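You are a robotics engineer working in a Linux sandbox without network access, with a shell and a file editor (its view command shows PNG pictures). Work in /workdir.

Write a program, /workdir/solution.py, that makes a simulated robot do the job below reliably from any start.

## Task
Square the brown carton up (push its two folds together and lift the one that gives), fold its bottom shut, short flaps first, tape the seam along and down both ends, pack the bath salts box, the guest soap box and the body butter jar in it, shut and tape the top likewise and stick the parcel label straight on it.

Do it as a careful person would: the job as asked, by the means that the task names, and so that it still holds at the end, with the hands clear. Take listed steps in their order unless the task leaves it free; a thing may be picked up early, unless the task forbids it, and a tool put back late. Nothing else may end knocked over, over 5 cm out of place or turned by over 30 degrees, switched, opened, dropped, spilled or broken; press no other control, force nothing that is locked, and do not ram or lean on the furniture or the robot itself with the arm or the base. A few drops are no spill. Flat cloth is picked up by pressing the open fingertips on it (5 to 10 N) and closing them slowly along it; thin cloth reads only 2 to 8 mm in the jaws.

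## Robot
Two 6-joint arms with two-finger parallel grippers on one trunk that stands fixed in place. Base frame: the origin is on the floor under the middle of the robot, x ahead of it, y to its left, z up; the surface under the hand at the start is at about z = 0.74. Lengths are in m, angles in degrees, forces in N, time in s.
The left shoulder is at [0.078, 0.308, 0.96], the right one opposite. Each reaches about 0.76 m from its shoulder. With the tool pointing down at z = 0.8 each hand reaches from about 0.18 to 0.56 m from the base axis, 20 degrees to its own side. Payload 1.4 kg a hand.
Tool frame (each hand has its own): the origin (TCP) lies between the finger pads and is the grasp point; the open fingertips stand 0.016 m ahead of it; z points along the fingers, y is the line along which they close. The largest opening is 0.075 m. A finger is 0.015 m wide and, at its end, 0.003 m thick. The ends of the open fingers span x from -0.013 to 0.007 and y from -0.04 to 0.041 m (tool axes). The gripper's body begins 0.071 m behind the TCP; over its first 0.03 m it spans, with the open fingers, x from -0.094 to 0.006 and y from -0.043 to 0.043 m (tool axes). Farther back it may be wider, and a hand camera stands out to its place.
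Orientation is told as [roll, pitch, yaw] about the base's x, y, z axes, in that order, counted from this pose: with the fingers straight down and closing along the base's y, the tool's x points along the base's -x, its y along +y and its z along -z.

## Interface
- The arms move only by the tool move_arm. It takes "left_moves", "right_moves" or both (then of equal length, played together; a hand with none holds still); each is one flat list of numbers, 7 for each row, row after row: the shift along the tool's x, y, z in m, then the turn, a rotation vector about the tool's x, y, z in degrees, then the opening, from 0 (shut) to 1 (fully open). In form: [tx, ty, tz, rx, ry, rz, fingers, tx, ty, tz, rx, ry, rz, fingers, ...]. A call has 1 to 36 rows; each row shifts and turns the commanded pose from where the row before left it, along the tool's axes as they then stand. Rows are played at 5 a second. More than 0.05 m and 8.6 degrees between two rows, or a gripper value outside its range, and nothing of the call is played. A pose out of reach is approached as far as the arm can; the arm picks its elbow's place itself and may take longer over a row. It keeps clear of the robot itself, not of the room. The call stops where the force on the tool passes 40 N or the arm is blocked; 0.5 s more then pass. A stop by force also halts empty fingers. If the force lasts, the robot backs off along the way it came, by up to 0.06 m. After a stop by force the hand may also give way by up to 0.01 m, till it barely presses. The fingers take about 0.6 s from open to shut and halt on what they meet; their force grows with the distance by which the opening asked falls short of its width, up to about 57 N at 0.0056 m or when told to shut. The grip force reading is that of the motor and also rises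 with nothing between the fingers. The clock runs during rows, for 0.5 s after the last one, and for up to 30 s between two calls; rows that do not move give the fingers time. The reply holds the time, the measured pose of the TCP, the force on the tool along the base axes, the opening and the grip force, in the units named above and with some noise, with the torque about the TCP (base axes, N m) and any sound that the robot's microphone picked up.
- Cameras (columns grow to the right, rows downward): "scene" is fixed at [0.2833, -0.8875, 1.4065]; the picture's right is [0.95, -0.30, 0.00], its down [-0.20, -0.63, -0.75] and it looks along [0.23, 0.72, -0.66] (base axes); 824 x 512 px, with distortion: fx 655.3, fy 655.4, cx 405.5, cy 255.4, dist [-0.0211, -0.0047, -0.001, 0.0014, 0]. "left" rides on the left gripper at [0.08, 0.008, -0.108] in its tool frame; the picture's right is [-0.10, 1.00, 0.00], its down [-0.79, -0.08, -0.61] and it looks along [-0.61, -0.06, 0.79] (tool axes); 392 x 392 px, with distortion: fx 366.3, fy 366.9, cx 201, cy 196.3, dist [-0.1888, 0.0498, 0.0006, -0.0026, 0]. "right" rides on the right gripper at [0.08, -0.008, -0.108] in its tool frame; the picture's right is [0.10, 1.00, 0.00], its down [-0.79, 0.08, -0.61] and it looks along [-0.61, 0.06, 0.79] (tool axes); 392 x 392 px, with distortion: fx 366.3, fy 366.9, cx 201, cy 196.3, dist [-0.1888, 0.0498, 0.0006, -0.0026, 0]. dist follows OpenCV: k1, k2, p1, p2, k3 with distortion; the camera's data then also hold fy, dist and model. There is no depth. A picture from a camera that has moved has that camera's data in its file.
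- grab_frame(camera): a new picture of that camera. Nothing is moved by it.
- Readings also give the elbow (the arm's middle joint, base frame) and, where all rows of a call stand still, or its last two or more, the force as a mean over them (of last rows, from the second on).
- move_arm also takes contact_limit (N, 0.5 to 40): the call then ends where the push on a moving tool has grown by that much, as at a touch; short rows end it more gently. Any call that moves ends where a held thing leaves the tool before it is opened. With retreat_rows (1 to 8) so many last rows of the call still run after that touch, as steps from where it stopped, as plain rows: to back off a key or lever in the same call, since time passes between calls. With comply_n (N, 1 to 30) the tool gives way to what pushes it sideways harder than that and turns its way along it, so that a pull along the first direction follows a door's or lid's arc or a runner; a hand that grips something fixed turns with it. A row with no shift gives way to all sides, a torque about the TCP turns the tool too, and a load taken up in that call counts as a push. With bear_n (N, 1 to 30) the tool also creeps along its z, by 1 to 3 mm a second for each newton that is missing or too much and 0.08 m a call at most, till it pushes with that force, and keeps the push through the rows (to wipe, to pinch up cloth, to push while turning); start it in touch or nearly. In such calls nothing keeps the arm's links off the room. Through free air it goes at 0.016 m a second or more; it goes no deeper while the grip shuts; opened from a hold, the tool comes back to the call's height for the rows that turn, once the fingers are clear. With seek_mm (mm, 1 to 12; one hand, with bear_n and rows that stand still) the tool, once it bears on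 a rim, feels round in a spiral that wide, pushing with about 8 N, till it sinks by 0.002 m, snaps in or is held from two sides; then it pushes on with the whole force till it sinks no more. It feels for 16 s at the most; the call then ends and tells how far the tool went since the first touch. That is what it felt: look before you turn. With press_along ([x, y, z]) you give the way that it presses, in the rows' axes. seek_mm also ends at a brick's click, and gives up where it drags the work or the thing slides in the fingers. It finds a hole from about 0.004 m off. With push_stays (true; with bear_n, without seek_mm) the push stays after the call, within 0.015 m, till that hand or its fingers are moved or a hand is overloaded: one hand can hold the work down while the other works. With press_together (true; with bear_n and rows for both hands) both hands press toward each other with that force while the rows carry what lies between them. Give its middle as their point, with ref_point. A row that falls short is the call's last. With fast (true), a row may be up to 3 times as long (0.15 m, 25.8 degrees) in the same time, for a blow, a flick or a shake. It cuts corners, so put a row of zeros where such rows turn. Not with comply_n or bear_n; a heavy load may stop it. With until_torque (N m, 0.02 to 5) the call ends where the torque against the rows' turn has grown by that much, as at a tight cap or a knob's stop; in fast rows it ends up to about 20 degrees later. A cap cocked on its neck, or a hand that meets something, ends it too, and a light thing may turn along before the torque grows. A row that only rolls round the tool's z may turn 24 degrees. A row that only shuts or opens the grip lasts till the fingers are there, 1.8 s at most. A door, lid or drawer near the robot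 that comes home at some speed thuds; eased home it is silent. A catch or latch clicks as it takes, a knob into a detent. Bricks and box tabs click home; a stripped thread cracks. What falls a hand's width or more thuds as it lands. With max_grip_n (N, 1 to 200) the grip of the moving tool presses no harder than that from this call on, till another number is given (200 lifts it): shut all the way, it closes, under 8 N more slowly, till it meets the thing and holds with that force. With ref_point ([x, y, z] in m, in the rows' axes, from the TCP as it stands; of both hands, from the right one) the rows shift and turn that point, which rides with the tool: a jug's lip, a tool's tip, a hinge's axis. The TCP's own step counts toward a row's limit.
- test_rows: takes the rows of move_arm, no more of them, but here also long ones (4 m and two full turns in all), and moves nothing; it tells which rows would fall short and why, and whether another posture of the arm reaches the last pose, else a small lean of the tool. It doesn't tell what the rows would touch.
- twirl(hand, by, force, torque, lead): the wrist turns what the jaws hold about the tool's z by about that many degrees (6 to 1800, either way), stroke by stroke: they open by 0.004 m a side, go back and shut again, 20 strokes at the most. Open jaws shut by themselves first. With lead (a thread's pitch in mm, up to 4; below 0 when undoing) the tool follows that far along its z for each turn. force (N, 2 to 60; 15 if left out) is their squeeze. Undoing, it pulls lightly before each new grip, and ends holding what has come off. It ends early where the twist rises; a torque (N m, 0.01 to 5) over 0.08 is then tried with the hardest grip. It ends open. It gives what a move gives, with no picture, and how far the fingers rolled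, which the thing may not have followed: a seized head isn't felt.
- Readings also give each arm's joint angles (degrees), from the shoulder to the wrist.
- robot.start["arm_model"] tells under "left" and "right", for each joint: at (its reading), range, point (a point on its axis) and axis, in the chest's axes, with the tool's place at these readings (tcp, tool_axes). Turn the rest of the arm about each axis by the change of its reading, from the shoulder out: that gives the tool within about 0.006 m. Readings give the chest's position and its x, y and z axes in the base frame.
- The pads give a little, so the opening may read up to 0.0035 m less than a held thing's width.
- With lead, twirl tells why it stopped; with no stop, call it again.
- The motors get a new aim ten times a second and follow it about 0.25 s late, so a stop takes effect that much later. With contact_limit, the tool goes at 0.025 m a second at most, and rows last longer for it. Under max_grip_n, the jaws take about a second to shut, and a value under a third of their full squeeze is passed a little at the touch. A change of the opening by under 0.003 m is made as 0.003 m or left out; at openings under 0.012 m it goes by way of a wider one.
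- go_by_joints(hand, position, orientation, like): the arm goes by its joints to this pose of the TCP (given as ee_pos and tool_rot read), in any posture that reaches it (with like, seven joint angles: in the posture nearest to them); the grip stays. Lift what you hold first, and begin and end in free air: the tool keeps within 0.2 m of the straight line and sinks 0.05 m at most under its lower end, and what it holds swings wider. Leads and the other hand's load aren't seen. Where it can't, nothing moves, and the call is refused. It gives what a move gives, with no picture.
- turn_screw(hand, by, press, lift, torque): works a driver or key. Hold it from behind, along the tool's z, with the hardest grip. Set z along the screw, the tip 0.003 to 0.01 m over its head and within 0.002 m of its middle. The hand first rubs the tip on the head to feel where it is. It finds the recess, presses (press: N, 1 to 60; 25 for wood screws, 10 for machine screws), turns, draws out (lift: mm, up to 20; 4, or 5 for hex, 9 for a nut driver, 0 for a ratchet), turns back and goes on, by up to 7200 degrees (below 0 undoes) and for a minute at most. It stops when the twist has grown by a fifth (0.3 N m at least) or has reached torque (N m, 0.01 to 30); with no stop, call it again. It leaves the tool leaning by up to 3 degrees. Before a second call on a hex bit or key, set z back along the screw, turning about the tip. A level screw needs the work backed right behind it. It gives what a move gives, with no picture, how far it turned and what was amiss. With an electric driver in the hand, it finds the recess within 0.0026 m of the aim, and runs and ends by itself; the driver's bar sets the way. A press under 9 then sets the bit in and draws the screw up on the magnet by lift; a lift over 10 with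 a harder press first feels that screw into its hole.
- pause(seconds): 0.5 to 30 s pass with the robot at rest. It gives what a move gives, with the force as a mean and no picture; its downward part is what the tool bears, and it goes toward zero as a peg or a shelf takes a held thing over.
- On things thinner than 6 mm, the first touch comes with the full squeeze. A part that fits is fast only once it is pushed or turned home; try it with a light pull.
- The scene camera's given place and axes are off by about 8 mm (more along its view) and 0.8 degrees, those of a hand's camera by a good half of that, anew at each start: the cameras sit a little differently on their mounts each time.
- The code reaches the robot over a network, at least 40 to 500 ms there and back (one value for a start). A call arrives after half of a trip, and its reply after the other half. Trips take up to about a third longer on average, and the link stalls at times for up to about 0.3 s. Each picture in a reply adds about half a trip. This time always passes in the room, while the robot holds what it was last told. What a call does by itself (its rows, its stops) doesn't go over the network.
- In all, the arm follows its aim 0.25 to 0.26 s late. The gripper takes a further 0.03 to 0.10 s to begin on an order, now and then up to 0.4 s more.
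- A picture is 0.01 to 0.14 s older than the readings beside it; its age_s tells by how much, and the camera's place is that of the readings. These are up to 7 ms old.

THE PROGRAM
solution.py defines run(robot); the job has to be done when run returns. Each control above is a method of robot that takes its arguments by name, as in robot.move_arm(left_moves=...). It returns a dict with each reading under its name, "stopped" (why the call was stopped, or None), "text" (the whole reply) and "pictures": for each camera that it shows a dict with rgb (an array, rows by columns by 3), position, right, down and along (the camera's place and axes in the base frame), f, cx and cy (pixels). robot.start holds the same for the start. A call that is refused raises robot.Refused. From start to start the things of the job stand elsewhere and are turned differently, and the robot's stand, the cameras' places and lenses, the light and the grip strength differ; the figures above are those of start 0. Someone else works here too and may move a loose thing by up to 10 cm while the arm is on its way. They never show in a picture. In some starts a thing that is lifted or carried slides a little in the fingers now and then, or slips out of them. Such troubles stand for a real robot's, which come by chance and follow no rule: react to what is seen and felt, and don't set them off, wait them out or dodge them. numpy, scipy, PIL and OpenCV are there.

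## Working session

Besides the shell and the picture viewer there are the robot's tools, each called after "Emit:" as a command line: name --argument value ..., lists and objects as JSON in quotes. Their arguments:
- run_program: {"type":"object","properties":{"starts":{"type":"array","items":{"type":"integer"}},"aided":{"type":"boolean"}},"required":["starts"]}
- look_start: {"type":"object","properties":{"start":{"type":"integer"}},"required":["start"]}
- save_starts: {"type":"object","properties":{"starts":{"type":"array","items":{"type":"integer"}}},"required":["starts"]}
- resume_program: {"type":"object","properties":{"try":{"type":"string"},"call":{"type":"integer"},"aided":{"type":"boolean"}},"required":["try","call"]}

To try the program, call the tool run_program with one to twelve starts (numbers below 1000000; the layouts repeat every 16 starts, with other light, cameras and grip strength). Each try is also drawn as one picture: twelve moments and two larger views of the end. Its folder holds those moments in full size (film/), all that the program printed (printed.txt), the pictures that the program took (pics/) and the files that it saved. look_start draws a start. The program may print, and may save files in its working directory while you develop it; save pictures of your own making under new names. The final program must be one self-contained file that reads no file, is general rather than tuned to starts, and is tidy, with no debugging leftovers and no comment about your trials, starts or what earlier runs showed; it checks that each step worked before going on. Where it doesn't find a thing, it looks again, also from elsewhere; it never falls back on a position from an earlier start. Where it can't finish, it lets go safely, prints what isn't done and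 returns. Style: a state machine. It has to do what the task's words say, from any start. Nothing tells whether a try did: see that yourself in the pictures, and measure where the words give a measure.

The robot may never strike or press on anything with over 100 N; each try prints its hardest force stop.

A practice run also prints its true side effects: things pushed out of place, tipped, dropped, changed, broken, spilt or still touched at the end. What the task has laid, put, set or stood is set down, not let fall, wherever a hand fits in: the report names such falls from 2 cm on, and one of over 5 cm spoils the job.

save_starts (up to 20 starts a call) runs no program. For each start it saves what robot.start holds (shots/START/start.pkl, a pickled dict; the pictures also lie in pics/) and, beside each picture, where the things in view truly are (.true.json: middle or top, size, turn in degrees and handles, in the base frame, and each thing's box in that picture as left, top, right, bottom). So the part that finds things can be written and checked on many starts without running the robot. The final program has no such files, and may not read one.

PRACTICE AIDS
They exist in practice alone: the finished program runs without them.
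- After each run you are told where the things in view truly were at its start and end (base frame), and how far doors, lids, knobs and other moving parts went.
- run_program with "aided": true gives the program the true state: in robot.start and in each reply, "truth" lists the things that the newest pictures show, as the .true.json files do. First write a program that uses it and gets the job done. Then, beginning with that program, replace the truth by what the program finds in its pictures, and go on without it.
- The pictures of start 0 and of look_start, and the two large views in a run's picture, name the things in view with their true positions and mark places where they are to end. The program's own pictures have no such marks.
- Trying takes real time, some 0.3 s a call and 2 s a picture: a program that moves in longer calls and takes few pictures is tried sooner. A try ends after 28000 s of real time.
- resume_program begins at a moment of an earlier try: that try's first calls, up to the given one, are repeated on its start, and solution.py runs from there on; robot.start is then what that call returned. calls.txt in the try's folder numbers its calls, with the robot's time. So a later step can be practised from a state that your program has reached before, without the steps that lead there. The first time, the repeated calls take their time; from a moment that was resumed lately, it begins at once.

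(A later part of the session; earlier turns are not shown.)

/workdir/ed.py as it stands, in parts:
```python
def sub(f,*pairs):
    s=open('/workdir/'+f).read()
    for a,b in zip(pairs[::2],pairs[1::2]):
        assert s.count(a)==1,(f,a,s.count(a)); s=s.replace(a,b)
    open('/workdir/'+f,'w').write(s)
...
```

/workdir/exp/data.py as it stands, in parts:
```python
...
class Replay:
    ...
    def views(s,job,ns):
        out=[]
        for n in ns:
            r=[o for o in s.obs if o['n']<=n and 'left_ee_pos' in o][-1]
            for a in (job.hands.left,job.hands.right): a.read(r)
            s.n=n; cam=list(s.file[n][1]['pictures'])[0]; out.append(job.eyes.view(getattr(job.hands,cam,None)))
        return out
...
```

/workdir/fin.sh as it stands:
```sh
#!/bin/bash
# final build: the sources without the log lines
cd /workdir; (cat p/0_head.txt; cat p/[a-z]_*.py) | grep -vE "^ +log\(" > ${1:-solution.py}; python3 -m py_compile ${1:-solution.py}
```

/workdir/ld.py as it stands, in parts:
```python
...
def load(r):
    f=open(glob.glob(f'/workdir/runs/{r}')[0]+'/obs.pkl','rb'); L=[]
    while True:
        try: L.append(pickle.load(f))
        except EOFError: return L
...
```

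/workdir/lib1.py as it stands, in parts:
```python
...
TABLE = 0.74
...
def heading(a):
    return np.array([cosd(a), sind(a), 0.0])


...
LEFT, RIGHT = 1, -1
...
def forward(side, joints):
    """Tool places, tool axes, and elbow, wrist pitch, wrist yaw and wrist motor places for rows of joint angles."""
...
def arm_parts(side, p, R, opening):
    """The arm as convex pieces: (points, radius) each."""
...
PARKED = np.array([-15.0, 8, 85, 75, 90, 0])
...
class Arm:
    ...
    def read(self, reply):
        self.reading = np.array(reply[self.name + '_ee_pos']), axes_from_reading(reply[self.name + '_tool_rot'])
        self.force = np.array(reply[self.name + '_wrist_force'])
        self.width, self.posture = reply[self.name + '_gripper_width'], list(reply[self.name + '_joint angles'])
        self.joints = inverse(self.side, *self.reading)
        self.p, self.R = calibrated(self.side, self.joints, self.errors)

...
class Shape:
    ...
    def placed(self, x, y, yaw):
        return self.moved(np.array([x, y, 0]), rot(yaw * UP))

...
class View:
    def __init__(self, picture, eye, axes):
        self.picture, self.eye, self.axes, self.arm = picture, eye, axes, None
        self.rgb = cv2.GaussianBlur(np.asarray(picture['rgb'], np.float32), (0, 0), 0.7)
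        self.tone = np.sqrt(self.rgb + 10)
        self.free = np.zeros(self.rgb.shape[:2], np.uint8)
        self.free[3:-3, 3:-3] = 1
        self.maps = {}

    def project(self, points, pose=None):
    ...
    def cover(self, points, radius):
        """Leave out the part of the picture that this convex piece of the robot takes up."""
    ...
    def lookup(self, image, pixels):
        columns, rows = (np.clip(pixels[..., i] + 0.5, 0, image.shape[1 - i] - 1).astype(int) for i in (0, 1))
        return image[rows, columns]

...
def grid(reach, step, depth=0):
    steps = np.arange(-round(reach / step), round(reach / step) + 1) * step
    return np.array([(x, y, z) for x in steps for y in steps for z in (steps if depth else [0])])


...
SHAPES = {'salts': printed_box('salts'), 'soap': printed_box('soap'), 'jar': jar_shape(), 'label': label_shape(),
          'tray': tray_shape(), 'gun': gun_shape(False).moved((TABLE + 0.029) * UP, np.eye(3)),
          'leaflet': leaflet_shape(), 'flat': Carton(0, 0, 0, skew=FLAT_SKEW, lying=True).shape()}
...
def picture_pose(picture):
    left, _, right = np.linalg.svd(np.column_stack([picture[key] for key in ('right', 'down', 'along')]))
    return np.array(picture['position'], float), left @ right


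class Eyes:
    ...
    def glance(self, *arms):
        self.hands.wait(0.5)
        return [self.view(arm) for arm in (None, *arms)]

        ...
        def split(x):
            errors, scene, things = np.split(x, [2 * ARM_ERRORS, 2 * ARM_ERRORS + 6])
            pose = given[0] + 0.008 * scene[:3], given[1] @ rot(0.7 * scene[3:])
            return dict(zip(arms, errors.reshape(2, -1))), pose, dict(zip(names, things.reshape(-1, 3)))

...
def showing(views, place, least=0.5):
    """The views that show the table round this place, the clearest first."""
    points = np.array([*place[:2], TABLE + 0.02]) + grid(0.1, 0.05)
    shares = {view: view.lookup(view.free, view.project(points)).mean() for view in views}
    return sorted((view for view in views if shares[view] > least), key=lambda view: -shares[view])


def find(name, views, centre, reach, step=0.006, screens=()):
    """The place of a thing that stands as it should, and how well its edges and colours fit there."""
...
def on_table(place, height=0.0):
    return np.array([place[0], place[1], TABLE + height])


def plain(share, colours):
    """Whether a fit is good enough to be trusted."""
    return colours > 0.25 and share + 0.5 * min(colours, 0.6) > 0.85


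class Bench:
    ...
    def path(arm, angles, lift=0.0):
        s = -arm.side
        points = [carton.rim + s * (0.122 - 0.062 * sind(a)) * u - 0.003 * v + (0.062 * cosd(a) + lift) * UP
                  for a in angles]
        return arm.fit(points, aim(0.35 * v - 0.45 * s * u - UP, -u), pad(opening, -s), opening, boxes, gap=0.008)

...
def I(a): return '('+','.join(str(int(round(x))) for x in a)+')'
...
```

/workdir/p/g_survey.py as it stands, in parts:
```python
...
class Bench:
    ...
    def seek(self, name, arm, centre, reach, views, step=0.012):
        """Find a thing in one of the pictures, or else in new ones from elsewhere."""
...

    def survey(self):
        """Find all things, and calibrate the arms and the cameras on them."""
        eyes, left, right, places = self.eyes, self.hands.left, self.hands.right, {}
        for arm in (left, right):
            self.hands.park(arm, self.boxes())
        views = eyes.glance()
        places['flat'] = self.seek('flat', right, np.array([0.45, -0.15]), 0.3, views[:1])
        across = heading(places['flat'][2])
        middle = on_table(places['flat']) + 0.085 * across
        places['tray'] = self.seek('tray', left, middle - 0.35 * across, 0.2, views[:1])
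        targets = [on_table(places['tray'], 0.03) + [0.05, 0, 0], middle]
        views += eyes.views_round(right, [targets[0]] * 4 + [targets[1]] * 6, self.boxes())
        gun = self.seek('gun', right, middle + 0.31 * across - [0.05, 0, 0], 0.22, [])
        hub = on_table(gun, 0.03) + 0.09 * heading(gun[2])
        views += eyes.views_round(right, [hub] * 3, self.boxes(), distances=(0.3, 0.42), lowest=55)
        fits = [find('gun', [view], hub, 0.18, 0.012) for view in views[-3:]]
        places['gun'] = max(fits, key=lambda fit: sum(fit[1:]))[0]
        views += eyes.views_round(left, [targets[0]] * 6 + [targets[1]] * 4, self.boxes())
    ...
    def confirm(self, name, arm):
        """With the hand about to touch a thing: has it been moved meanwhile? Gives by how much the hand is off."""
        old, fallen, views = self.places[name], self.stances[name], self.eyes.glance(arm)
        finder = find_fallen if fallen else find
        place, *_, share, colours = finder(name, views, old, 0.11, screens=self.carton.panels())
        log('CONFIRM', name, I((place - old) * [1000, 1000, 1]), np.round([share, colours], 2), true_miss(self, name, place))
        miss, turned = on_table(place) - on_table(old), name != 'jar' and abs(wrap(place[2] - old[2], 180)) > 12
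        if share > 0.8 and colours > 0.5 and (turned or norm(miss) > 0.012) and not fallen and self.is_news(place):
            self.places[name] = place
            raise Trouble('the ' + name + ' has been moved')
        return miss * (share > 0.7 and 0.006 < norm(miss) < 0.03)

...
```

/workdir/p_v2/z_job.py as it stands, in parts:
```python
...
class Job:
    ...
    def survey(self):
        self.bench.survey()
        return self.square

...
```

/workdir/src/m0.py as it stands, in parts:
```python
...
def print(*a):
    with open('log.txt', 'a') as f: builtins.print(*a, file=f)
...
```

View /workdir/runs/135_start171/film.png

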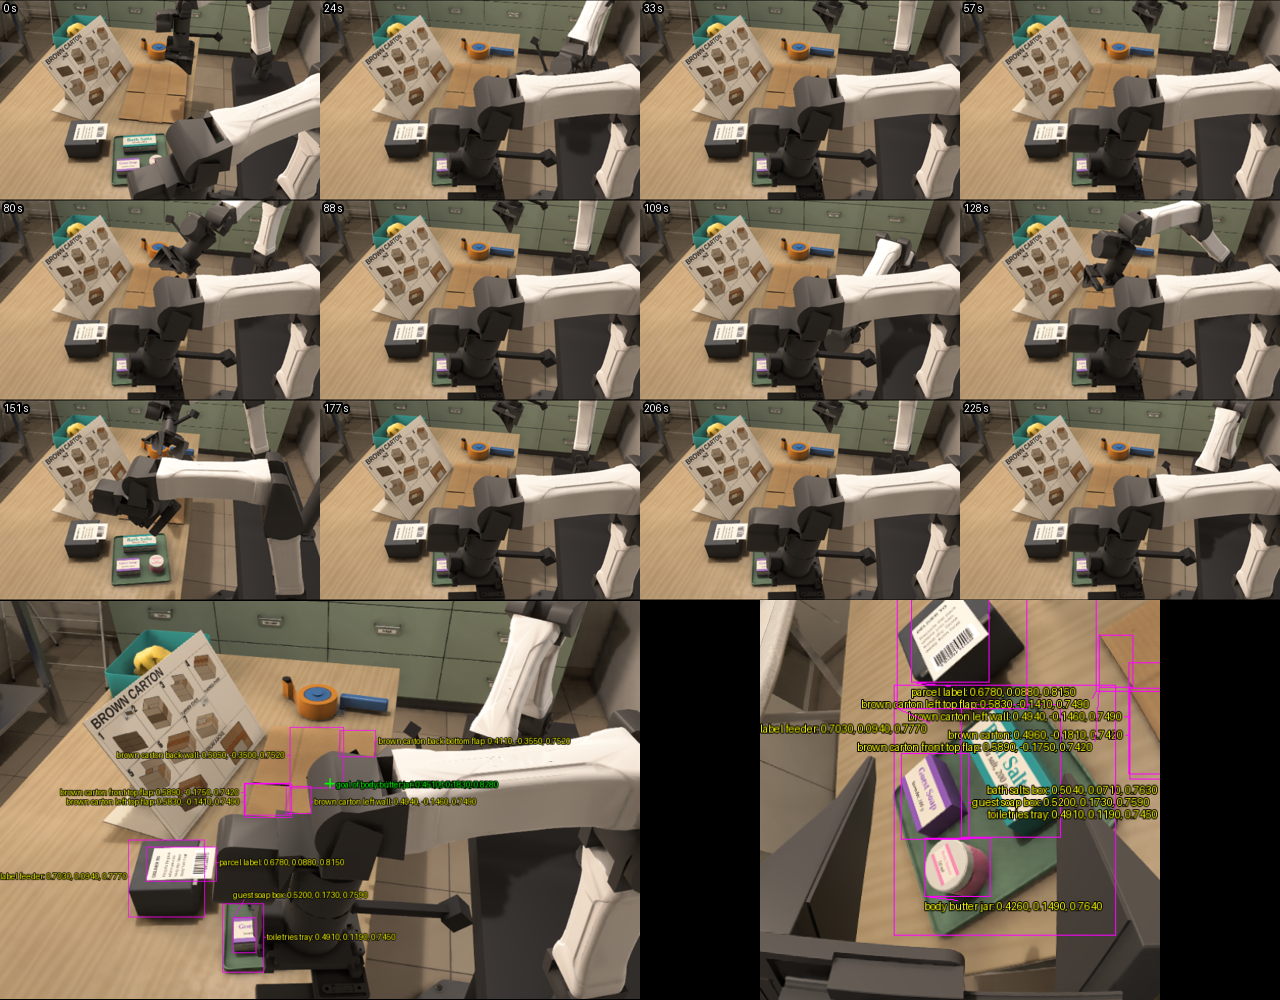

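```bash
cd /workdir && cat ld.py | head -40; cat > /tmp/t.py <<'E'
import json,glob,numpy as np,sys
from PIL import Image
import lib1 as L
def pic(f):
    d=json.load(open(f[:-4]+'.json')); d['rgb']=np.array(Image.open(f).convert('RGB')); return d
P=[]
for d in sorted(glob.glob('runs/13[0-5]*')+glob.glob('runs/12[5-9]*')):
    j=json.load(open(d+'/pics/000_scene.json')); P.append((d[5:],np.round(j['position'],2)))
print([ (n,list(map(float,p))) for n,p in P if p[1]>0])
print(len(P))
E
PYTHONPATH=. python3 -W ignore /tmp/t.py; grep -n "def shadow" -A16 p/*.py; grep -n "^def arm_parts" -A22 p/*.py
```

```text
import pickle,glob
def load(r):
    f=open(glob.glob(f'/workdir/runs/{r}')[0]+'/obs.pkl','rb'); L=[]
    while True:
        try: L.append(pickle.load(f))
        except EOFError: return L
if __name__=='__main__':
    import sys
    r,a,b,*names=sys.argv[1:]; last=None
    for d in load(r):
        if int(a)<=d['n']<=int(b):
            s=' '.join(f"{k}{[round(x*1000) for x in t['centre']]}y{t.get('yaw',0):.0f}t{t.get('tilt',0):.0f}" for t in d.get('truth') or [] for k in names if t['name'].endswith(k) or t['name'].endswith(k+' box'))
            if s and s!=last: print(d['n'],s.replace(', ',',')); last=s
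p/b_kinematics.py:147:def shadow(side, joints, eye, points):
p/b_kinematics.py-148-    """For rows of joint angles: the share of the points that the arm hides from the eye."""
p/b_kinematics.py-149-    centres, _ = arm_balls(side, joints, np.array([(-0.044, 0, -0.14, 0), (-0.044, 0, -0.07, 0), (0, 0, -0.03, 0)]))
p/b_kinematics.py-150-    rays = (points - eye) / np.linalg.norm(points - eye, axis=1, keepdims=True)
p/b_kinematics.py-151-    along = np.clip((centres - eye) @ rays.T, 0, np.linalg.norm(points - eye, axis=1))
p/b_kinematics.py-152-    return (((centres - eye) ** 2).sum(-1)[..., None] - along ** 2 < 0.06 ** 2).any(1).mean(1)
p/b_kinematics.py-153-
p/b_kinematics.py-154-
p/b_kinematics.py-155-def plan_route(side, start, goal, hand, boxes, other):
p/b_kinematics.py-156-    """Joint way points from start to goal that keep clear, and by how much they fail to."""
p/b_kinematics.py-157-    shares = np.linspace(0, 1, 9)[1:, None]
p/b_kinematics.py-158-    ends = clearance(side, np.array([start, goal]), hand, boxes, other)
p/b_kinematics.py-159-    end_places = arm_balls(side, np.array([start, goal]), hand)[0]
p/b_kinematics.py-160-
p/b_kinematics.py-161-    def judge(vias):
p/b_kinematics.py-162-        knots = np.concatenate([np.tile(start, (len(vias), 1, 1)), vias, np.tile(goal, (len(vias), 1, 1))], 1)
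p/b_kinematics.py-163-        legs = np.diff(knots, axis=1)
p/b_kinematics.py:107:def arm_parts(side, p, R, opening):
p/b_kinematics.py-108-    """The arm as convex pieces: (points, radius) each."""
p/b_kinematics.py-109-    elbow, wrist, yaw_axis, motor = (place[0] for place in forward(side, inverse(side, p, R))[2])
p/b_kinematics.py-110-    finger = np.vstack([FINGER, (0.006, 0, -0.07), (0.006, 0.03, -0.07), (-0.07, 0, -0.07), (-0.07, 0.03, -0.07)])
p/b_kinematics.py-111-    finger = finger + [0, 0.0375 * opening, 0]
p/b_kinematics.py-112-    slab = np.array([(x, y, z) for x in (-0.094, 0.006) for y in (-0.05, 0.05) for z in (-0.062, -0.09)])
p/b_kinematics.py-113-    hand = [(finger, 0.003), (finger * [1, -1, 1], 0.003), (slab, 0.002),
p/b_kinematics.py-114-            ([(-0.044, 0, -0.11), (-0.044, 0, -0.17)], 0.04), ([(0, 0, -0.12), (0.093, 0, -0.124)], 0.022)]
p/b_kinematics.py-115-    limbs = [([wrist, yaw_axis, motor], 0.05), ([elbow, wrist], 0.05), ([arm_base(side), elbow], 0.055)]
p/b_kinematics.py-116-    return [(p + np.array(points) @ R.T, radius) for points, radius in hand] + [(np.array(a), r) for a, r in limbs]
p/b_kinematics.py-117-
p/b_kinematics.py-118-
p/b_kinematics.py-119-def arm_balls(side, joints, hand):
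p/b_kinematics.py-120-    """Centres and radii of balls along the forearm, the wrist and the hand, for rows of joint angles."""
p/b_kinematics.py-121-    p, R, (elbow, wrist, yaw_axis, motor) = forward(side, joints)
p/b_kinematics.py-122-    shares = np.linspace(0, 1, FOREARM_BALLS)[:, None]
p/b_kinematics.py-123-    limbs = [elbow[:, None] + shares * (wrist - elbow)[:, None], np.stack([(wrist + yaw_axis) / 2, yaw_axis, motor], 1)]
p/b_kinematics.py-124-    centres = np.concatenate(limbs + [p[:, None] + hand[:, :3] @ R.transpose(0, 2, 1)], 1)
p/b_kinematics.py-125-    return centres, np.concatenate([[0.035] * FOREARM_BALLS, [0.04, 0.04, 0.035], hand[:, 3]])
p/b_kinematics.py-126-
p/b_kinematics.py-127-
p/b_kinematics.py-128-def arm_gap(ours, other):
p/b_kinematics.py-129-    """Each of our balls' distance from the other arm's, less the room that the robot keeps between its arms."""Traceback (most recent call last):
  File "/tmp/t.py", line 3, in <module>
    import lib1 as L
  File "/workdir/lib1.py", line 9, in <module>
    import cv2
ModuleNotFoundError: No module named 'cv2'
```

View /workdir/runs/135_start171/pics/004_scene.png

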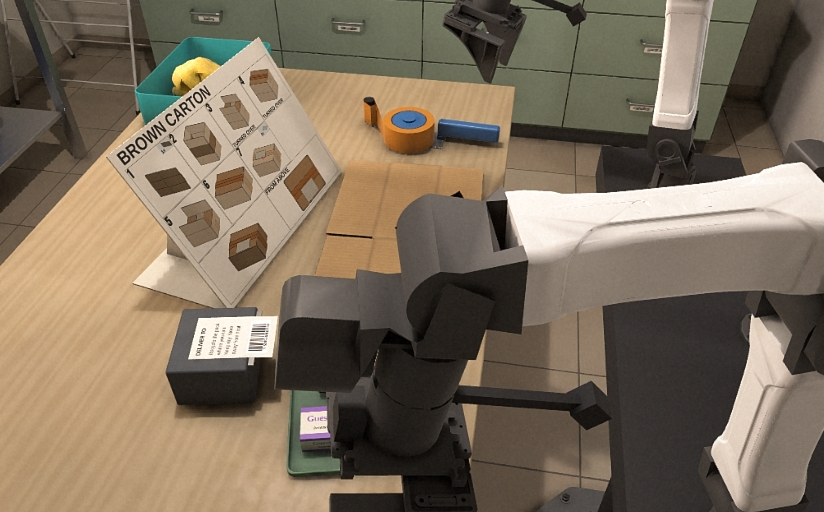

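```bash
cd /workdir && cat > /tmp/t.py <<'E'
import sys; sys.path.insert(0,'/workdir')
import json,glob,numpy as np,pickle
from multiprocessing import Pool
from PIL import Image
from lib1 import *
def view(d,f):
    p=json.load(open(f[:-4]+'.json')); p['rgb']=np.array(Image.open(f).convert('RGB'))
    for k in('dist',):
        if k in p: p[k]=np.array(p[k])
    v=View(p,*picture_pose(p)); v.arm=None
    for side in(LEFT,RIGHT):
        P,R,_=forward(side,PARKED)
        for pts,r in arm_parts(side,P[0],R[0],1.0): v.cover(pts,r+0.008)
    return v
def one(d):
    f=sorted(glob.glob(d+'/pics/*_scene.png'))[1]; v=view(d,f)
    o=pickle.load(open(d+'/obs.pkl','rb')) if glob.glob(d+'/obs.pkl') else {}
    tr={t['name']:t.get('centre') for t in o.get('truth') or []}
    out=d[5:]
    pl,*q=find('flat',[v],np.array([0.45,-0.15]),0.3,0.012)
    sh=lambda n,pl:(round(v.lookup(v.free,v.project(np.array([*pl[:2],TABLE+.02])+grid(.1,.05))).mean(),2),round(v.lookup(v.free,v.project(SHAPES[n].placed(*pl).edges.mean(1))).mean(),2))
    out+=f" flat {I(pl*[1000,1000,1])} true {I(np.array(tr.get('brown carton',[0,0,0]))[:2]*1000)} {np.round(q,2)} {plain(*q)} vis{sh('flat',pl)}"
    a=heading(pl[2]); c=on_table(pl)+.085*a-.35*a
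    pl,*q=find('tray',[v],c,0.2,0.012)
    out+=f" | tray {I(pl*[1000,1000,1])} true {I(np.array(tr.get('toiletries tray',[0,0,0]))[:2]*1000)} {np.round(q,2)} {plain(*q)} vis{sh('tray',pl)}"
    return out.replace('np.float64','').replace('np.float32','')
D=['runs/135_start171','runs/135_start91','runs/135_start155']+sorted(glob.glob('runs/134*'))+[d for d in glob.glob('runs/12[5-9]*') if int(d.split('start')[1]) in(50,66,82,53,86,72,73,59,75,62,63,55)]
with Pool(2) as p:
    for l in p.imap(one,D): print(l,flush=True)
E
time timeout 150 python3 -W ignore /tmp/t.py
```

```text
135_start171 flat (743,-213,-48) true (496,-181) [0.53 1.  ] False vis((0.92), (0.9)) | tray (495,113,15) true (491,119) [0.53 1.  ] False vis((0.12), (0.0))
135_start91 flat (706,-162,-44) true (496,-181) [0.44 1.  ] False vis((1.0), (1.0)) | tray (483,132,14) true (0,0) [0.85 0.83] True vis((0.12), (0.25))
135_start155 flat (759,-381,-55) true (496,-181) [0.5 1. ] False vis((1.0), (1.0)) | tray (595,-86,78) true (491,119) [0.78 0.  ] False vis((0.16), (0.25))
134_start132 flat (724,-110,-82) true (441,-113) [0.51 1.  ] False vis((0.96), (0.95)) | tray (611,166,170) true (0,0) [0.77 0.  ] False vis((0.2), (0.25))
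134_start134 flat (382,-173,-92) true (374,-185) [0.95 1.  ] True vis((1.0), (1.0)) | tray (397,104,93) true (390,94) [1.   0.73] True vis((0.28), (0.25))
134_start135 flat (406,-147,-90) true (410,-155) [0.91 1.  ] True vis((1.0), (1.0)) | tray (405,98,-5) true (412,91) [1.   0.56] True vis((0.56), (0.5))
134_start136 flat (488,-176,-88) true (489,-187) [0.67 1.  ] True vis((0.36), (0.62)) | tray (676,94,90) true (504,100) [0.75 0.  ] False vis((0.44), (0.5))
134_start137 flat (413,-272,-84) true (407,-266) [0.9 1. ] True vis((1.0), (1.0)) | tray (444,-6,89) true (440,0) [0.99 0.59] True vis((0.6), (0.5))
134_start138 flat (409,-123,-81) true (408,-124) [0.82 1.  ] True vis((0.4), (0.72)) | tray (226,352,158) true (440,150) [0.45 0.32] False vis((0.68), (0.5))
134_start139 flat (490,-170,-86) true (496,-181) [0.75 1.  ] True vis((0.8), (0.92)) | tray (481,107,105) true (0,0) [0.88 0.45] True vis((0.48), (0.5))
134_start140 flat (447,-267,-83) true (433,-267) [0.74 1.  ] True vis((0.96), (0.95)) | tray (455,-5,-3) true (0,0) [0.85 0.91] True vis((0.24), (0.5))
134_start141 flat (526,-295,-82) true (538,-282) [0.78 1.  ] True vis((1.0), (1.0)) | tray (491,-31,94) true (509,-9) [0.89 0.71] True vis((0.96), (1.0))
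134_start157 flat (535,-272,-81) true (538,-282) [0.87 1.  ] True vis((1.0), (1.0)) | tray (501,-2,93) true (509,-9) [0.96 0.48] True vis((0.84), (0.75))
126_start66 flat (518,-145,-108) true (509,-158) [0.89 1.  ] True vis((1.0), (1.0)) | tray (492,112,90) true (490,100) [0.87 0.59] True vis((0.64), (0.5))
127_start73 flat (416,-265,-82) true (407,-266) [0.83 1.  ] True vis((1.0), (1.0)) | tray (448,6,91) true (440,0) [0.93 0.61] True vis((0.8), (0.75))
126_start63 flat (496,-196,-91) true (510,-205) [0.85 1.  ] True vis((1.0), (1.0)) | tray (475,62,89) true (490,50) [1.  0.7] True vis((0.72), (0.75))
129_start82 flat (700,-363,-51) true (509,-158) [0.37 1.  ] False vis((1.0), (1.0)) | tray (518,45,105) true (490,100) [0.51 0.67] False vis((0.08), (0.0))
129_start86 flat (380,-174,-92) true (374,-185) [0.84 1.  ] True vis((1.0), (1.0)) | tray (338,53,0) true (390,94) [0.79 0.  ] False vis((0.2), (0.25))
126_start75 flat (506,-176,-87) true (496,-181) [0.8 1. ] True vis((0.6), (0.65)) | tray (442,290,90) true (491,119) [0.99 0.  ] False vis((0.36), (0.5))
125_start59 flat (499,-191,-86) true (496,-181) [0.95 1.  ] True vis((1.0), (0.96)) | tray (512,41,5) true (491,119) [0.79 0.  ] False vis((0.12), (0.25))
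125_start53 flat (498,-159,-94) true (511,-173) [0.92 1.  ] True vis((1.0), (1.0)) | tray (474,118,89) true (490,100) [1.   0.59] True vis((0.4), (0.25))
126_start62 flat (513,-231,-90) true (510,-205) [0.85 1.  ] True vis((1.0), (1.0)) | tray (486,30,91) true (490,50) [1.   0.75] True vis((0.24), (0.25))
125_start50 flat (504,-161,-108) true (509,-158) [0.89 1.  ] True vis((1.0), (0.95)) | tray (499,74,169) true (490,100) [0.32 0.  ] False vis((0.12), (0.0))
125_start55 flat (416,-152,-90) true (410,-155) [0.87 1.  ] True vis((1.0), (1.0)) | tray (405,76,0) true (412,91) [0.81 0.38] True vis((0.24), (0.25))
127_start72 flat (493,-173,-88) true (489,-187) [0.83 1.  ] True vis((0.72), (0.81)) | tray (432,-116,2) true (504,100) [0.94 0.  ] False vis((0.44), (0.5))
real	0m37.833s
user	1m9.317s
sys	0m5.026s
```

```bash
cd /workdir && cat > /tmp/e.py <<'E'
from ed import *
sub('p/g_survey.py','''        views = eyes.glance()
        places['flat'] = self.seek('flat', right, np.array([0.45, -0.15]), 0.3, views[:1])
''','''        views, centre = eyes.glance(), np.array([0.45, -0.15])
        overview = [] if by_hand else views[:1]
        places['flat'] = self.seek('flat', right, centre, 0.3, showing(overview, centre, 0.3))
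''','''self.seek('tray', left, middle - 0.35 * across, 0.2, views[:1])''','''self.seek('tray', left, middle - 0.35 * across, 0.2, overview)''',
'''    def survey(self):
        """Find all things, and calibrate the arms and the cameras on them."""
''','''    def survey(self, by_hand):
        """Find all things, and calibrate the arms and the cameras on them. By hand, the hands' cameras look first."""
''')
sub('p/z_job.py','''        self.bench.survey()
''','''        self.bench.survey(by_hand=self.tries.total() > 1)
''')
E
PYTHONPATH=.:$PYTHONPATH python3 /tmp/e.py; grep -n "survey" p/dev.py p/z_job.py
cat > /tmp/t2.py <<'E'
exec(open('/tmp/t.py').read().split('def one')[0])
D=['runs/135_start171','runs/135_start91','runs/135_start155']+sorted(glob.glob('runs/134*'))+[d for d in glob.glob('runs/12[5-9]*') if int(d.split('start')[1]) in(50,66,82,53,86,72,73,59,75,62,63,55)]
for d in D:
    v=view(d,sorted(glob.glob(d+'/pics/*_scene.png'))[1]); print(d[5:],round(float(v.lookup(v.free,v.project(np.array([.45,-.15,TABLE+.02])+grid(.1,.05))).mean()),2),end='; ')
E
python3 -W ignore /tmp/t2.py; echo; grep -E "^(MISS|CONFIRM (salts|soap|jar)|PRINT|width|relay)" runs/135_start139/log.txt | cut -c1-110; grep -h ^MISS runs/135*/log.txt; sed -n 1,200p p/dev.py | grep -n -E "STOP|FIRST|def run|class " ; python3 --version
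```

```text
p/dev.py:113:    spy=Spy(robot); first='survey'
p/dev.py:122:            if name!='survey' and job.bench.carton: spy.mark(f'{spy.n:04d}-{name}',freeze(job))
p/dev.py:128:            if name=='survey' and spy.truth: spy.drift=frame_drift(job); log('RES',errs(job.bench.places,spy.truth),spy.drift)
p/dev.py:136:STATES='survey judge square stand shift spread short_flaps far_flap near_flap tape spin turn_over pack return_gun label press_label check_label finish recover give_up'.split()
p/z_job.py:36:    def survey(self):
p/z_job.py:37:        self.bench.survey(by_hand=self.tries.total() > 1)
p/z_job.py:231:        return self.judge if bench.carton else self.survey
p/z_job.py:236:    job.run(job.survey)
135_start171 0.0; 135_start91 0.2; 135_start155 0.0; 134_start132 0.2; 134_start134 1.0; 134_start135 1.0; 134_start136 0.16; 134_start137 1.0; 134_start138 0.44; 134_start139 0.92; 134_start140 0.68; 134_start141 1.0; 134_start157 1.0; 126_start66 1.0; 127_start73 1.0; 126_start63 1.0; 129_start82 0.04; 129_start86 1.0; 126_start75 0.4; 125_start59 0.84; 125_start53 1.0; 126_start62 1.0; 125_start50 0.96; 125_start55 1.0; 127_start72 0.64; 
PRINT tape: stopped in row 4 (right hand): the force on the tool passed its limit at 45 N (the readings are fr
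PRINT tape: the gun has been moved
relay right salts (473,45,195) -25 13 13 [ True]
CONFIRM salts (-1,11,-1) [0.83 0.7 ] miss(-1,11,-1) tilt0
MISS salts (-1,11,0)
width 0.0523
CONFIRM salts (23,26,-1) [0.74 0.76] miss(23,30,0) tilt9
width 0.038
PRINT pack: the salts is not between the fingers
CONFIRM salts (6,8,177) [0.75 0.56] miss(7,9,-2) tilt90
MISS salts (6,8,0)
width 0.0386
relay left soap (473,60,195) 0 11 11 [False]
CONFIRM soap (5,2,0) [0.98 1.  ] miss(0,0,0) tilt0
width 0.0498
CONFIRM soap (-4,19,-1) [0.85 0.63] miss(-4,21,-1) tilt0
PRINT pack: the soap has been moved
CONFIRM soap (6,10,0) [0.89 0.79] miss(6,11,0) tilt0
MISS soap (6,10,0)
width 0.0501
CONFIRM jar (-5,30,1) [0.92 0.37] miss(-5,30,0) tilt0
width 0.0485
PRINT tape: the roller has slipped off the edge
MISS salts (-1,11,0)
MISS salts (6,8,0)
MISS soap (6,10,0)
MISS salts (-7,3,0)
MISS jar (-6,7,0)
MISS jar (4,6,0)
MISS salts (1,-6,0)
MISS jar (-4,6,0)
MISS salts (-10,-2,0)
MISS jar (-2,7,0)
6:class Spy:
108:def run(robot):
118:        spy.truth.update({n:t for n,t in M['truth'].items() if n not in spy.truth}); thaw(job,M['state']); spy.n+=M['n']; first=FIRST or M['name'].split('-')[-1]
124:            if name in STOP or count[0]>TROUBLES: log('HALT'); spy.grab_frame(camera='scene'); return None
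137:DROP=False; FIRST=None; AUTO=(); STOP=(); TROUBLES=4
Python 3.13.15
```

```bash
cd /workdir && sed -i 's/by_hand=self.tries.total() > 1/by_hand=len(self.tries) > 1/' p/z_job.py && sed -i 's/0.006 < norm(miss) < 0.03)/0.006 < norm(miss) < 0.04)/' p/g_survey.py && ./mk.sh "STOP=('square',); TROUBLES=4"
```

```text
(no output)
```

Emit:
run_program --starts '[171,136,82]' --aided true

```text
start 171: the program ran to its end; ended at 139 s after 83 calls; force stops 0; side effects: none; picture: runs/136_start171/film.png
truly, at the start (base frame, m): brown carton middle [0.496, -0.181, 0.742], turned -87.0 degrees; bath salts box middle [0.504, 0.071, 0.763], turned -165.0 degrees; brown carton inside top [0.451, -0.183, 0.828], turned -87.0 degrees; guest soap box middle [0.52, 0.173, 0.759], turned -165.0 degrees; body butter jar middle [0.426, 0.149, 0.764], turned -165.0 degrees; parcel label middle [0.678, 0.088, 0.815], turned -78.0 degrees; brown carton left bottom flap middle [0.404, -0.15, 0.749], turned to 0.0 degrees (shut 90.0, open 0.0); brown carton front bottom flap middle [0.402, -0.186, 0.742], turned to 0.0 degrees (shut 90.0, open 0.0); brown carton left wall middle [0.494, -0.146, 0.749], turned to 2.0 degrees (shut 90.0, open 0.0); brown carton back bottom flap middle [0.411, -0.355, 0.752], turned to 0.0 degrees (shut 90.0, open 0.0); brown carton back wall middle [0.505, -0.35, 0.752], turned to 178.0 degrees (shut 90.0, open 0.0); brown carton left top flap middle [0.583, -0.141, 0.749], turned to 0.0 degrees (shut 90.0, open 0.0); brown carton front top flap middle [0.589, -0.175, 0.742], turned to 0.0 degrees (shut 90.0, open 0.0); brown carton back top flap middle [0.599, -0.345, 0.752], turned to 0.0 degrees (shut 90.0, open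 0.0); toiletries tray middle [0.491, 0.119, 0.745], turned -165.0 degrees
truly, at the end (base frame, m): brown carton middle [0.496, -0.181, 0.742], turned -87.0 degrees; bath salts box middle [0.504, 0.071, 0.763], turned -165.0 degrees; brown carton inside top [0.451, -0.183, 0.828], turned -87.0 degrees; guest soap box middle [0.52, 0.173, 0.759], turned -165.0 degrees; body butter jar middle [0.426, 0.149, 0.764], turned -165.0 degrees; parcel label middle [0.678, 0.088, 0.815], turned -78.0 degrees; blue tape gun middle [0.507, -0.577, 0.769], turned -4.0 degrees; toiletries tray middle [0.491, 0.119, 0.745], turned -165.0 degrees; brown carton right bottom flap middle [0.417, -0.39, 0.745], turned to -0.0 degrees (shut 90.0, open 0.0); brown carton back bottom flap middle [0.411, -0.355, 0.752], turned to 0.0 degrees (shut 90.0, open 0.0); brown carton right wall middle [0.507, -0.385, 0.745], turned to 2.0 degrees (shut 90.0, open 0.0); brown carton back wall middle [0.505, -0.35, 0.752], turned to 178.0 degrees (shut 90.0, open 0.0); label feeder middle [0.703, 0.094, 0.777], turned -78.0 degrees; brown carton right top flap middle [0.597, -0.38, 0.745], turned to -0.0 degrees (shut 90.0, open 0.0); brown carton back top flap middle [0.599, -0.345, 0.752], turned to 0.0 degrees (shut 90.0, open 0.0)
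truly, parts that move: brown carton left bottom flap turns from 90 (shut) to 0 (open) degrees: 0 at the start, 0 to 0 on the way, 0 at the end; brown carton front bottom flap turns from 90 (shut) to 0 (open) degrees: 0 at the start, 0 to 0 on the way, 0 at the end; brown carton left wall turns from 90 (shut) to 0 (open) degrees: 2 at the start, 2 to 2 on the way, 2 at the end; brown carton back bottom flap turns from 90 (shut) to 0 (open) degrees: 0 at the start, 0 to 0 on the way, 0 at the end; brown carton back wall turns from 90 (shut) to 0 (open) degrees: 178 at the start, 178 to 178 on the way, 178 at the end; brown carton left top flap turns from 90 (shut) to 0 (open) degrees: 0 at the start, 0 to 0 on the way, 0 at the end; brown carton front top flap turns from 90 (shut) to 0 (open) degrees: 0 at the start, 0 to 0 on the way, 0 at the end; brown carton back top flap turns from 90 (shut) to 0 (open) degrees: 0 at the start, 0 to 0 on the way, 0 at the end

start 136: the program ran to its end; ended at 169 s after 93 calls; force stops 0; side effects: none; picture: runs/136_start136/film.png
truly, at the start (base frame, m): brown carton middle [0.489, -0.187, 0.742], turned -89.0 degrees; bath salts box middle [0.554, 0.103, 0.763], turned -86.0 degrees; brown carton inside top [0.445, -0.187, 0.828], turned -89.0 degrees; guest soap box middle [0.457, 0.139, 0.759], turned -86.0 degrees; body butter jar middle [0.463, 0.042, 0.764], turned -86.0 degrees; parcel label middle [0.664, 0.054, 0.815], turned -90.0 degrees; brown carton left bottom flap middle [0.399, -0.153, 0.749], turned to 0.0 degrees (shut 90.0, open 0.0); brown carton front bottom flap middle [0.395, -0.188, 0.742], turned to 0.0 degrees (shut 90.0, open 0.0); brown carton left wall middle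 [0.488, -0.151, 0.749], turned to 2.0 degrees (shut 90.0, open 0.0); brown carton back bottom flap middle [0.398, -0.358, 0.752], turned to 0.0 degrees (shut 90.0, open 0.0); brown carton left top flap middle [0.578, -0.15, 0.749], turned to 0.0 degrees (shut 90.0, open 0.0); brown carton right bottom flap middle [0.403, -0.393, 0.745], turned to -0.0 degrees (shut 90.0, open 0.0); brown carton back wall middle [0.492, -0.356, 0.752], turned to 178.0 degrees (shut 90.0, open 0.0); brown carton front top flap middle [0.583, -0.185, 0.742], turned to 0.0 degrees (shut 90.0, open 0.0); toiletries tray middle [0.504, 0.1, 0.745], turned -86.0 degrees; brown carton right wall middle [0.493, -0.392, 0.745], turned to 2.0 degrees (shut 90.0, open 0.0)
truly, at the end (base frame, m): bath salts box middle [0.554, 0.103, 0.763], turned -86.0 degrees; brown carton inside top [0.445, -0.187, 0.828], turned -89.0 degrees; guest soap box middle [0.457, 0.139, 0.759], turned -86.0 degrees; body butter jar middle [0.463, 0.042, 0.764], turned -86.0 degrees; parcel label middle [0.664, 0.054, 0.815], turned -90.0 degrees; brown carton left bottom flap middle [0.399, -0.153, 0.749], turned to 0.0 degrees (shut 90.0, open 0.0); blue tape gun middle [0.533, -0.551, 0.769], turned 11.0 degrees; brown carton front bottom flap middle [0.395, -0.188, 0.742], turned to 0.0 degrees (shut 90.0, open 0.0); brown carton left wall middle [0.488, -0.151, 0.749], turned to 2.0 degrees (shut 90.0, open 0.0); brown carton back bottom flap middle [0.398, -0.358, 0.752], turned to 0.0 degrees (shut 90.0, open 0.0); brown carton back wall middle [0.492, -0.356, 0.752], turned to 178.0 degrees (shut 90.0, open 0.0); brown carton left top flap middle [0.578, -0.15, 0.749], turned to 0.0 degrees (shut 90.0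, open 0.0); brown carton right bottom flap middle [0.403, -0.393, 0.745], turned to -0.0 degrees (shut 90.0, open 0.0); brown carton front top flap middle [0.583, -0.185, 0.742], turned to 0.0 degrees (shut 90.0, open 0.0); brown carton right wall middle [0.493, -0.392, 0.745], turned to 2.0 degrees (shut 90.0, open 0.0); brown carton back top flap middle [0.586, -0.355, 0.752], turned to 0.0 degrees (shut 90.0, open 0.0)
truly, parts that move: brown carton left bottom flap turns from 90 (shut) to 0 (open) degrees: 0 at the start, 0 to 0 on the way, 0 at the end; brown carton front bottom flap turns from 90 (shut) to 0 (open) degrees: 0 at the start, 0 to 0 on the way, 0 at the end; brown carton left wall turns from 90 (shut) to 0 (open) degrees: 2 at the start, 2 to 2 on the way, 2 at the end; brown carton back bottom flap turns from 90 (shut) to 0 (open) degrees: 0 at the start, 0 to 0 on the way, 0 at the end; brown carton left top flap turns from 90 (shut) to 0 (open) degrees: 0 at the start, 0 to 0 on the way, 0 at the end; brown carton right bottom flap turns from 90 (shut) to 0 (open) degrees: -0 at the start, -0 to -0 on the way, -0 at the end; brown carton back wall turns from 90 (shut) to 0 (open) degrees: 178 at the start, 178 to 178 on the way, 178 at the end; brown carton front top flap turns from 90 (shut) to 0 (open) degrees: 0 at the start, 0 to 0 on the way, 0 at the end

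start 82: the program ran to its end; ended at 166 s after 86 calls; force stops 0; side effects: none; picture: runs/136_start82/film.png
truly, at the start (base frame, m): brown carton middle [0.509, -0.158, 0.742], turned -108.0 degrees; bath salts box middle [0.54, 0.1, 0.763], turned -90.0 degrees; brown carton inside top [0.467, -0.144, 0.828], turned -108.0 degrees; guest soap box middle [0.445, 0.142, 0.759], turned -90.0 degrees; body butter jar middle [0.445, 0.045, 0.764], turned -90.0 degrees; parcel label middle [0.655, 0.108, 0.815], turned -97.0 degrees; brown carton front bottom flap middle [0.42, -0.129, 0.742], turned to 0.0 degrees (shut 90.0, open 0.0); brown carton left bottom flap middle [0.434, -0.097, 0.749], turned to 0.0 degrees (shut 90.0, open 0.0); brown carton back bottom flap middle [0.368, -0.291, 0.752], turned to 0.0 degrees (shut 90.0, open 0.0); brown carton left wall middle [0.52, -0.124, 0.749], turned to 2.0 degrees (shut 90.0, open 0.0); brown carton back wall middle [0.458, -0.32, 0.752], turned to 178.0 degrees (shut 90.0, open 0.0); brown carton left top flap middle [0.605, -0.151, 0.749], turned to 0.0 degrees (shut 90.0, open 0.0); brown carton front top flap middle [0.599, -0.186, 0.742], turned to 0.0 degrees (shut 90.0, open 0.0); toiletries tray middle [0.49, 0.1, 0.745], turned -90.0 degrees; brown carton back top flap middle [0.547, -0.348, 0.752], turned to 0.0 degrees (shut 90.0, open 0.0)
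truly, at the end (base frame, m): brown carton middle [0.509, -0.158, 0.742], turned -108.0 degrees; bath salts box middle [0.54, 0.1, 0.763], turned -90.0 degrees; brown carton inside top [0.467, -0.144, 0.828], turned -108.0 degrees; guest soap box middle [0.445, 0.142, 0.759], turned -90.0 degrees; body butter jar middle [0.445, 0.045, 0.764], turned -90.0 degrees; parcel label middle [0.655, 0.108, 0.815], turned -97.0 degrees; blue tape gun middle [0.518, -0.58, 0.769], turned -18.0 degrees; toiletries tray middle [0.49, 0.1, 0.745], turned -90.0 degrees; brown carton back top flap middle [0.547, -0.348, 0.752], turned to 0.0 degrees (shut 90.0, open 0.0); brown carton back wall middle [0.458, -0.32, 0.752], turned to 178.0 degrees (shut 90.0, open 0.0); brown carton left bottom flap middle [0.434, -0.097, 0.749], turned to 0.0 degrees (shut 90.0, open 0.0); brown carton back bottom flap middle [0.368, -0.291, 0.752], turned to 0.0 degrees (shut 90.0, open 0.0); brown carton front bottom flap middle [0.42, -0.129, 0.742], turned to 0.0 degrees (shut 90.0, open 0.0); brown carton left wall middle [0.52, -0.124, 0.749], turned to 2.0 degrees (shut 90.0, open 0.0); label feeder middle [0.681, 0.105, 0.777], turned -97.0 degrees; brown carton front top flap middle [0.599, -0.186, 0.742], turned to 0.0 degrees (shut 90.0, open 0.0)
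truly, parts that move: brown carton front bottom flap turns from 90 (shut) to 0 (open) degrees: 0 at the start, 0 to 0 on the way, 0 at the end; brown carton left bottom flap turns from 90 (shut) to 0 (open) degrees: 0 at the start, 0 to 0 on the way, 0 at the end; brown carton back bottom flap turns from 90 (shut) to 0 (open) degrees: 0 at the start, 0 to 0 on the way, 0 at the end; brown carton left wall turns from 90 (shut) to 0 (open) degrees: 2 at the start, 2 to 2 on the way, 2 at the end; brown carton back wall turns from 90 (shut) to 0 (open) degrees: 178 at the start, 178 to 178 on the way, 178 at the end; brown carton left top flap turns from 90 (shut) to 0 (open) degrees: 0 at the start, 0 to 0 on the way, 0 at the end; brown carton front top flap turns from 90 (shut) to 0 (open) degrees: 0 at the start, 0 to 0 on the way, 0 at the end; brown carton back top flap turns from 90 (shut) to 0 (open) degrees: 0 at the start, 0 to 0 on the way, 0 at the end
```

```bash
cd /workdir; grep -E "^(RES|PRINT|HALT|TRAY|CRASH)" runs/136*/log.txt | cut -c1-330
```

```text
runs/136_start136/log.txt:TRAY [0.93 0.28]
runs/136_start136/log.txt:RES gun(5,3,1) salts(1,3,0) soap(0,2,0) jar(1,2,0) label(0,4,0) tray(0,4,0) leaflet@(760,-271,-4) [ 0.0008 -0.0011  0.4232]
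runs/136_start136/log.txt:HALT
runs/136_start171/log.txt:TRAY [0.96 0.53]
runs/136_start171/log.txt:RES gun(-3,2,1) salts(-4,2,-1) soap(-4,3,0) jar(-3,3,0) label(-4,3,0) tray(-3,4,0) leaflet@(696,-223,-11) [-0.0037  0.003   0.0257]
runs/136_start171/log.txt:HALT
runs/136_start82/log.txt:TRAY [0.9 0.6]
runs/136_start82/log.txt:RES gun(-14,-8,0) salts(-10,-7,-1) soap(-9,-6,-1) jar(-10,-5,0) label(-11,-8,-1) tray(-11,-4,-1) leaflet@(708,-187,-15) [-0.0111 -0.0003 -0.6806]
runs/136_start82/log.txt:HALT
```

```bash
cd /workdir && ./fin.sh && python3 exp/lint.py solution.py; grep -n -E "log\(|truth|open\(|pickle" solution.py; awk 'length>120' solution.py | wc -l; wc -l solution.py; cp solution.py final_v3.py; rm -rf p_v3; cp -r p p_v3; diff final_v2.py final_v3.py
```

```text
unused globals ['run']
unused in play {'flat'}
unread attributes set()
long []
637:        return np.where(shows, np.log(red / blue), np.nan)
0
2585 solution.py
1282,1283c1282,1283
<     def survey(self):
<         """Find all things, and calibrate the arms and the cameras on them."""
---
>     def survey(self, by_hand):
>         """Find all things, and calibrate the arms and the cameras on them. By hand, the hands' cameras look first."""
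1287,1288c1287,1289
<         views = eyes.glance()
<         places['flat'] = self.seek('flat', right, np.array([0.45, -0.15]), 0.3, views[:1])
---
>         views, centre = eyes.glance(), np.array([0.45, -0.15])
>         overview = [] if by_hand else views[:1]
>         places['flat'] = self.seek('flat', right, centre, 0.3, showing(overview, centre, 0.3))
1291c1292
<         places['tray'] = self.seek('tray', left, middle - 0.35 * across, 0.2, views[:1])
---
>         places['tray'] = self.seek('tray', left, middle - 0.35 * across, 0.2, overview)
1353c1354
<         return norm(place[:2] - last) > 0.008
---
>         return norm(place[:2] - last) > 0.012
1356,1362c1357,1362
<         """With the hand about to touch a thing: has it been moved meanwhile?"""
<         old = self.places[name]
<         if self.stances[name]:
<             return
<         place, share, colours = find(name, self.eyes.glance(arm), old, 0.11, screens=self.carton.panels())
<         turned = name != 'jar' and abs(wrap(place[2] - old[2], 180)) > 12
<         if share > 0.8 and colours > 0.5 and (turned or norm((place - old)[:2]) > 0.012) and self.is_news(place):
---
>         """With the hand about to touch a thing: has it been moved meanwhile? Gives by how much the hand is off."""
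>         old, fallen, views = self.places[name], self.stances[name], self.eyes.glance(arm)
>         finder = find_fallen if fallen else find
>         place, *_, share, colours = finder(name, views, old, 0.11, screens=self.carton.panels())
>         miss, turned = on_table(place) - on_table(old), name != 'jar' and abs(wrap(place[2] - old[2], 180)) > 12
>         if share > 0.8 and colours > 0.5 and (turned or norm(miss) > 0.012) and not fallen and self.is_news(place):
1364a1365
>         return miss * (share > 0.7 and 0.006 < norm(miss) < 0.04)
1991c1992,1993
<         if roll(along, top, lean, along < 0.1, press, -0.004 * (along >= 0.1))[2] < top - 0.012:
---
>         reached, _, height = roll(along, top, lean, along < 0.1, press, -0.004 * (along >= 0.1))
>         if height < top - 0.012:
1992a1995,1996
>         if reached > along + 0.028:
>             raise Trouble('the roller is stuck')
2123c2127,2130
<     bench.confirm(name, arm)
---
>     if (miss := bench.confirm(name, arm)).any():
>         pose = (pose[0] + miss, *pose[1:])
>         hands.go(arm, raised(pose, 0.04), step=0.012)
>         hands.settle(arm)
2241c2248
<     """Pinch the label's free end and peel it off, with a grip that serves for laying it too."""
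---
>     """Pinch the label's free end, short of the feeder's lip, and peel it off with a grip that serves for laying it."""
2262,2263c2269,2277
<     hands.settle(left)
<     hands.move(at(*way, 0), max_grip_n=200)
---
>     for spare in (0, 0.006, 0.012):
>         hands.settle(left)
>         with contextlib.suppress(Stopped):
>             hands.move(at(*way, spare), max_grip_n=200)
>             if left.width < 0.0012:
>                 break
>         hands.move([at(*way, spare, 0, 0.25)] * 3 + [at(*way, spare + 0.006, 0, 0.25)])
>     else:
>         raise Trouble("the feeder's lip stays between the fingers")
2265c2279
<     hands.move([at(*way, *step) for step in peel], step=0.008)
---
>     hands.move([at(*way, spare + back, up) for back, up in peel], step=0.008)
2373c2387
<         self.bench.survey()
---
>         self.bench.survey(by_hand=len(self.tries) > 1)
```

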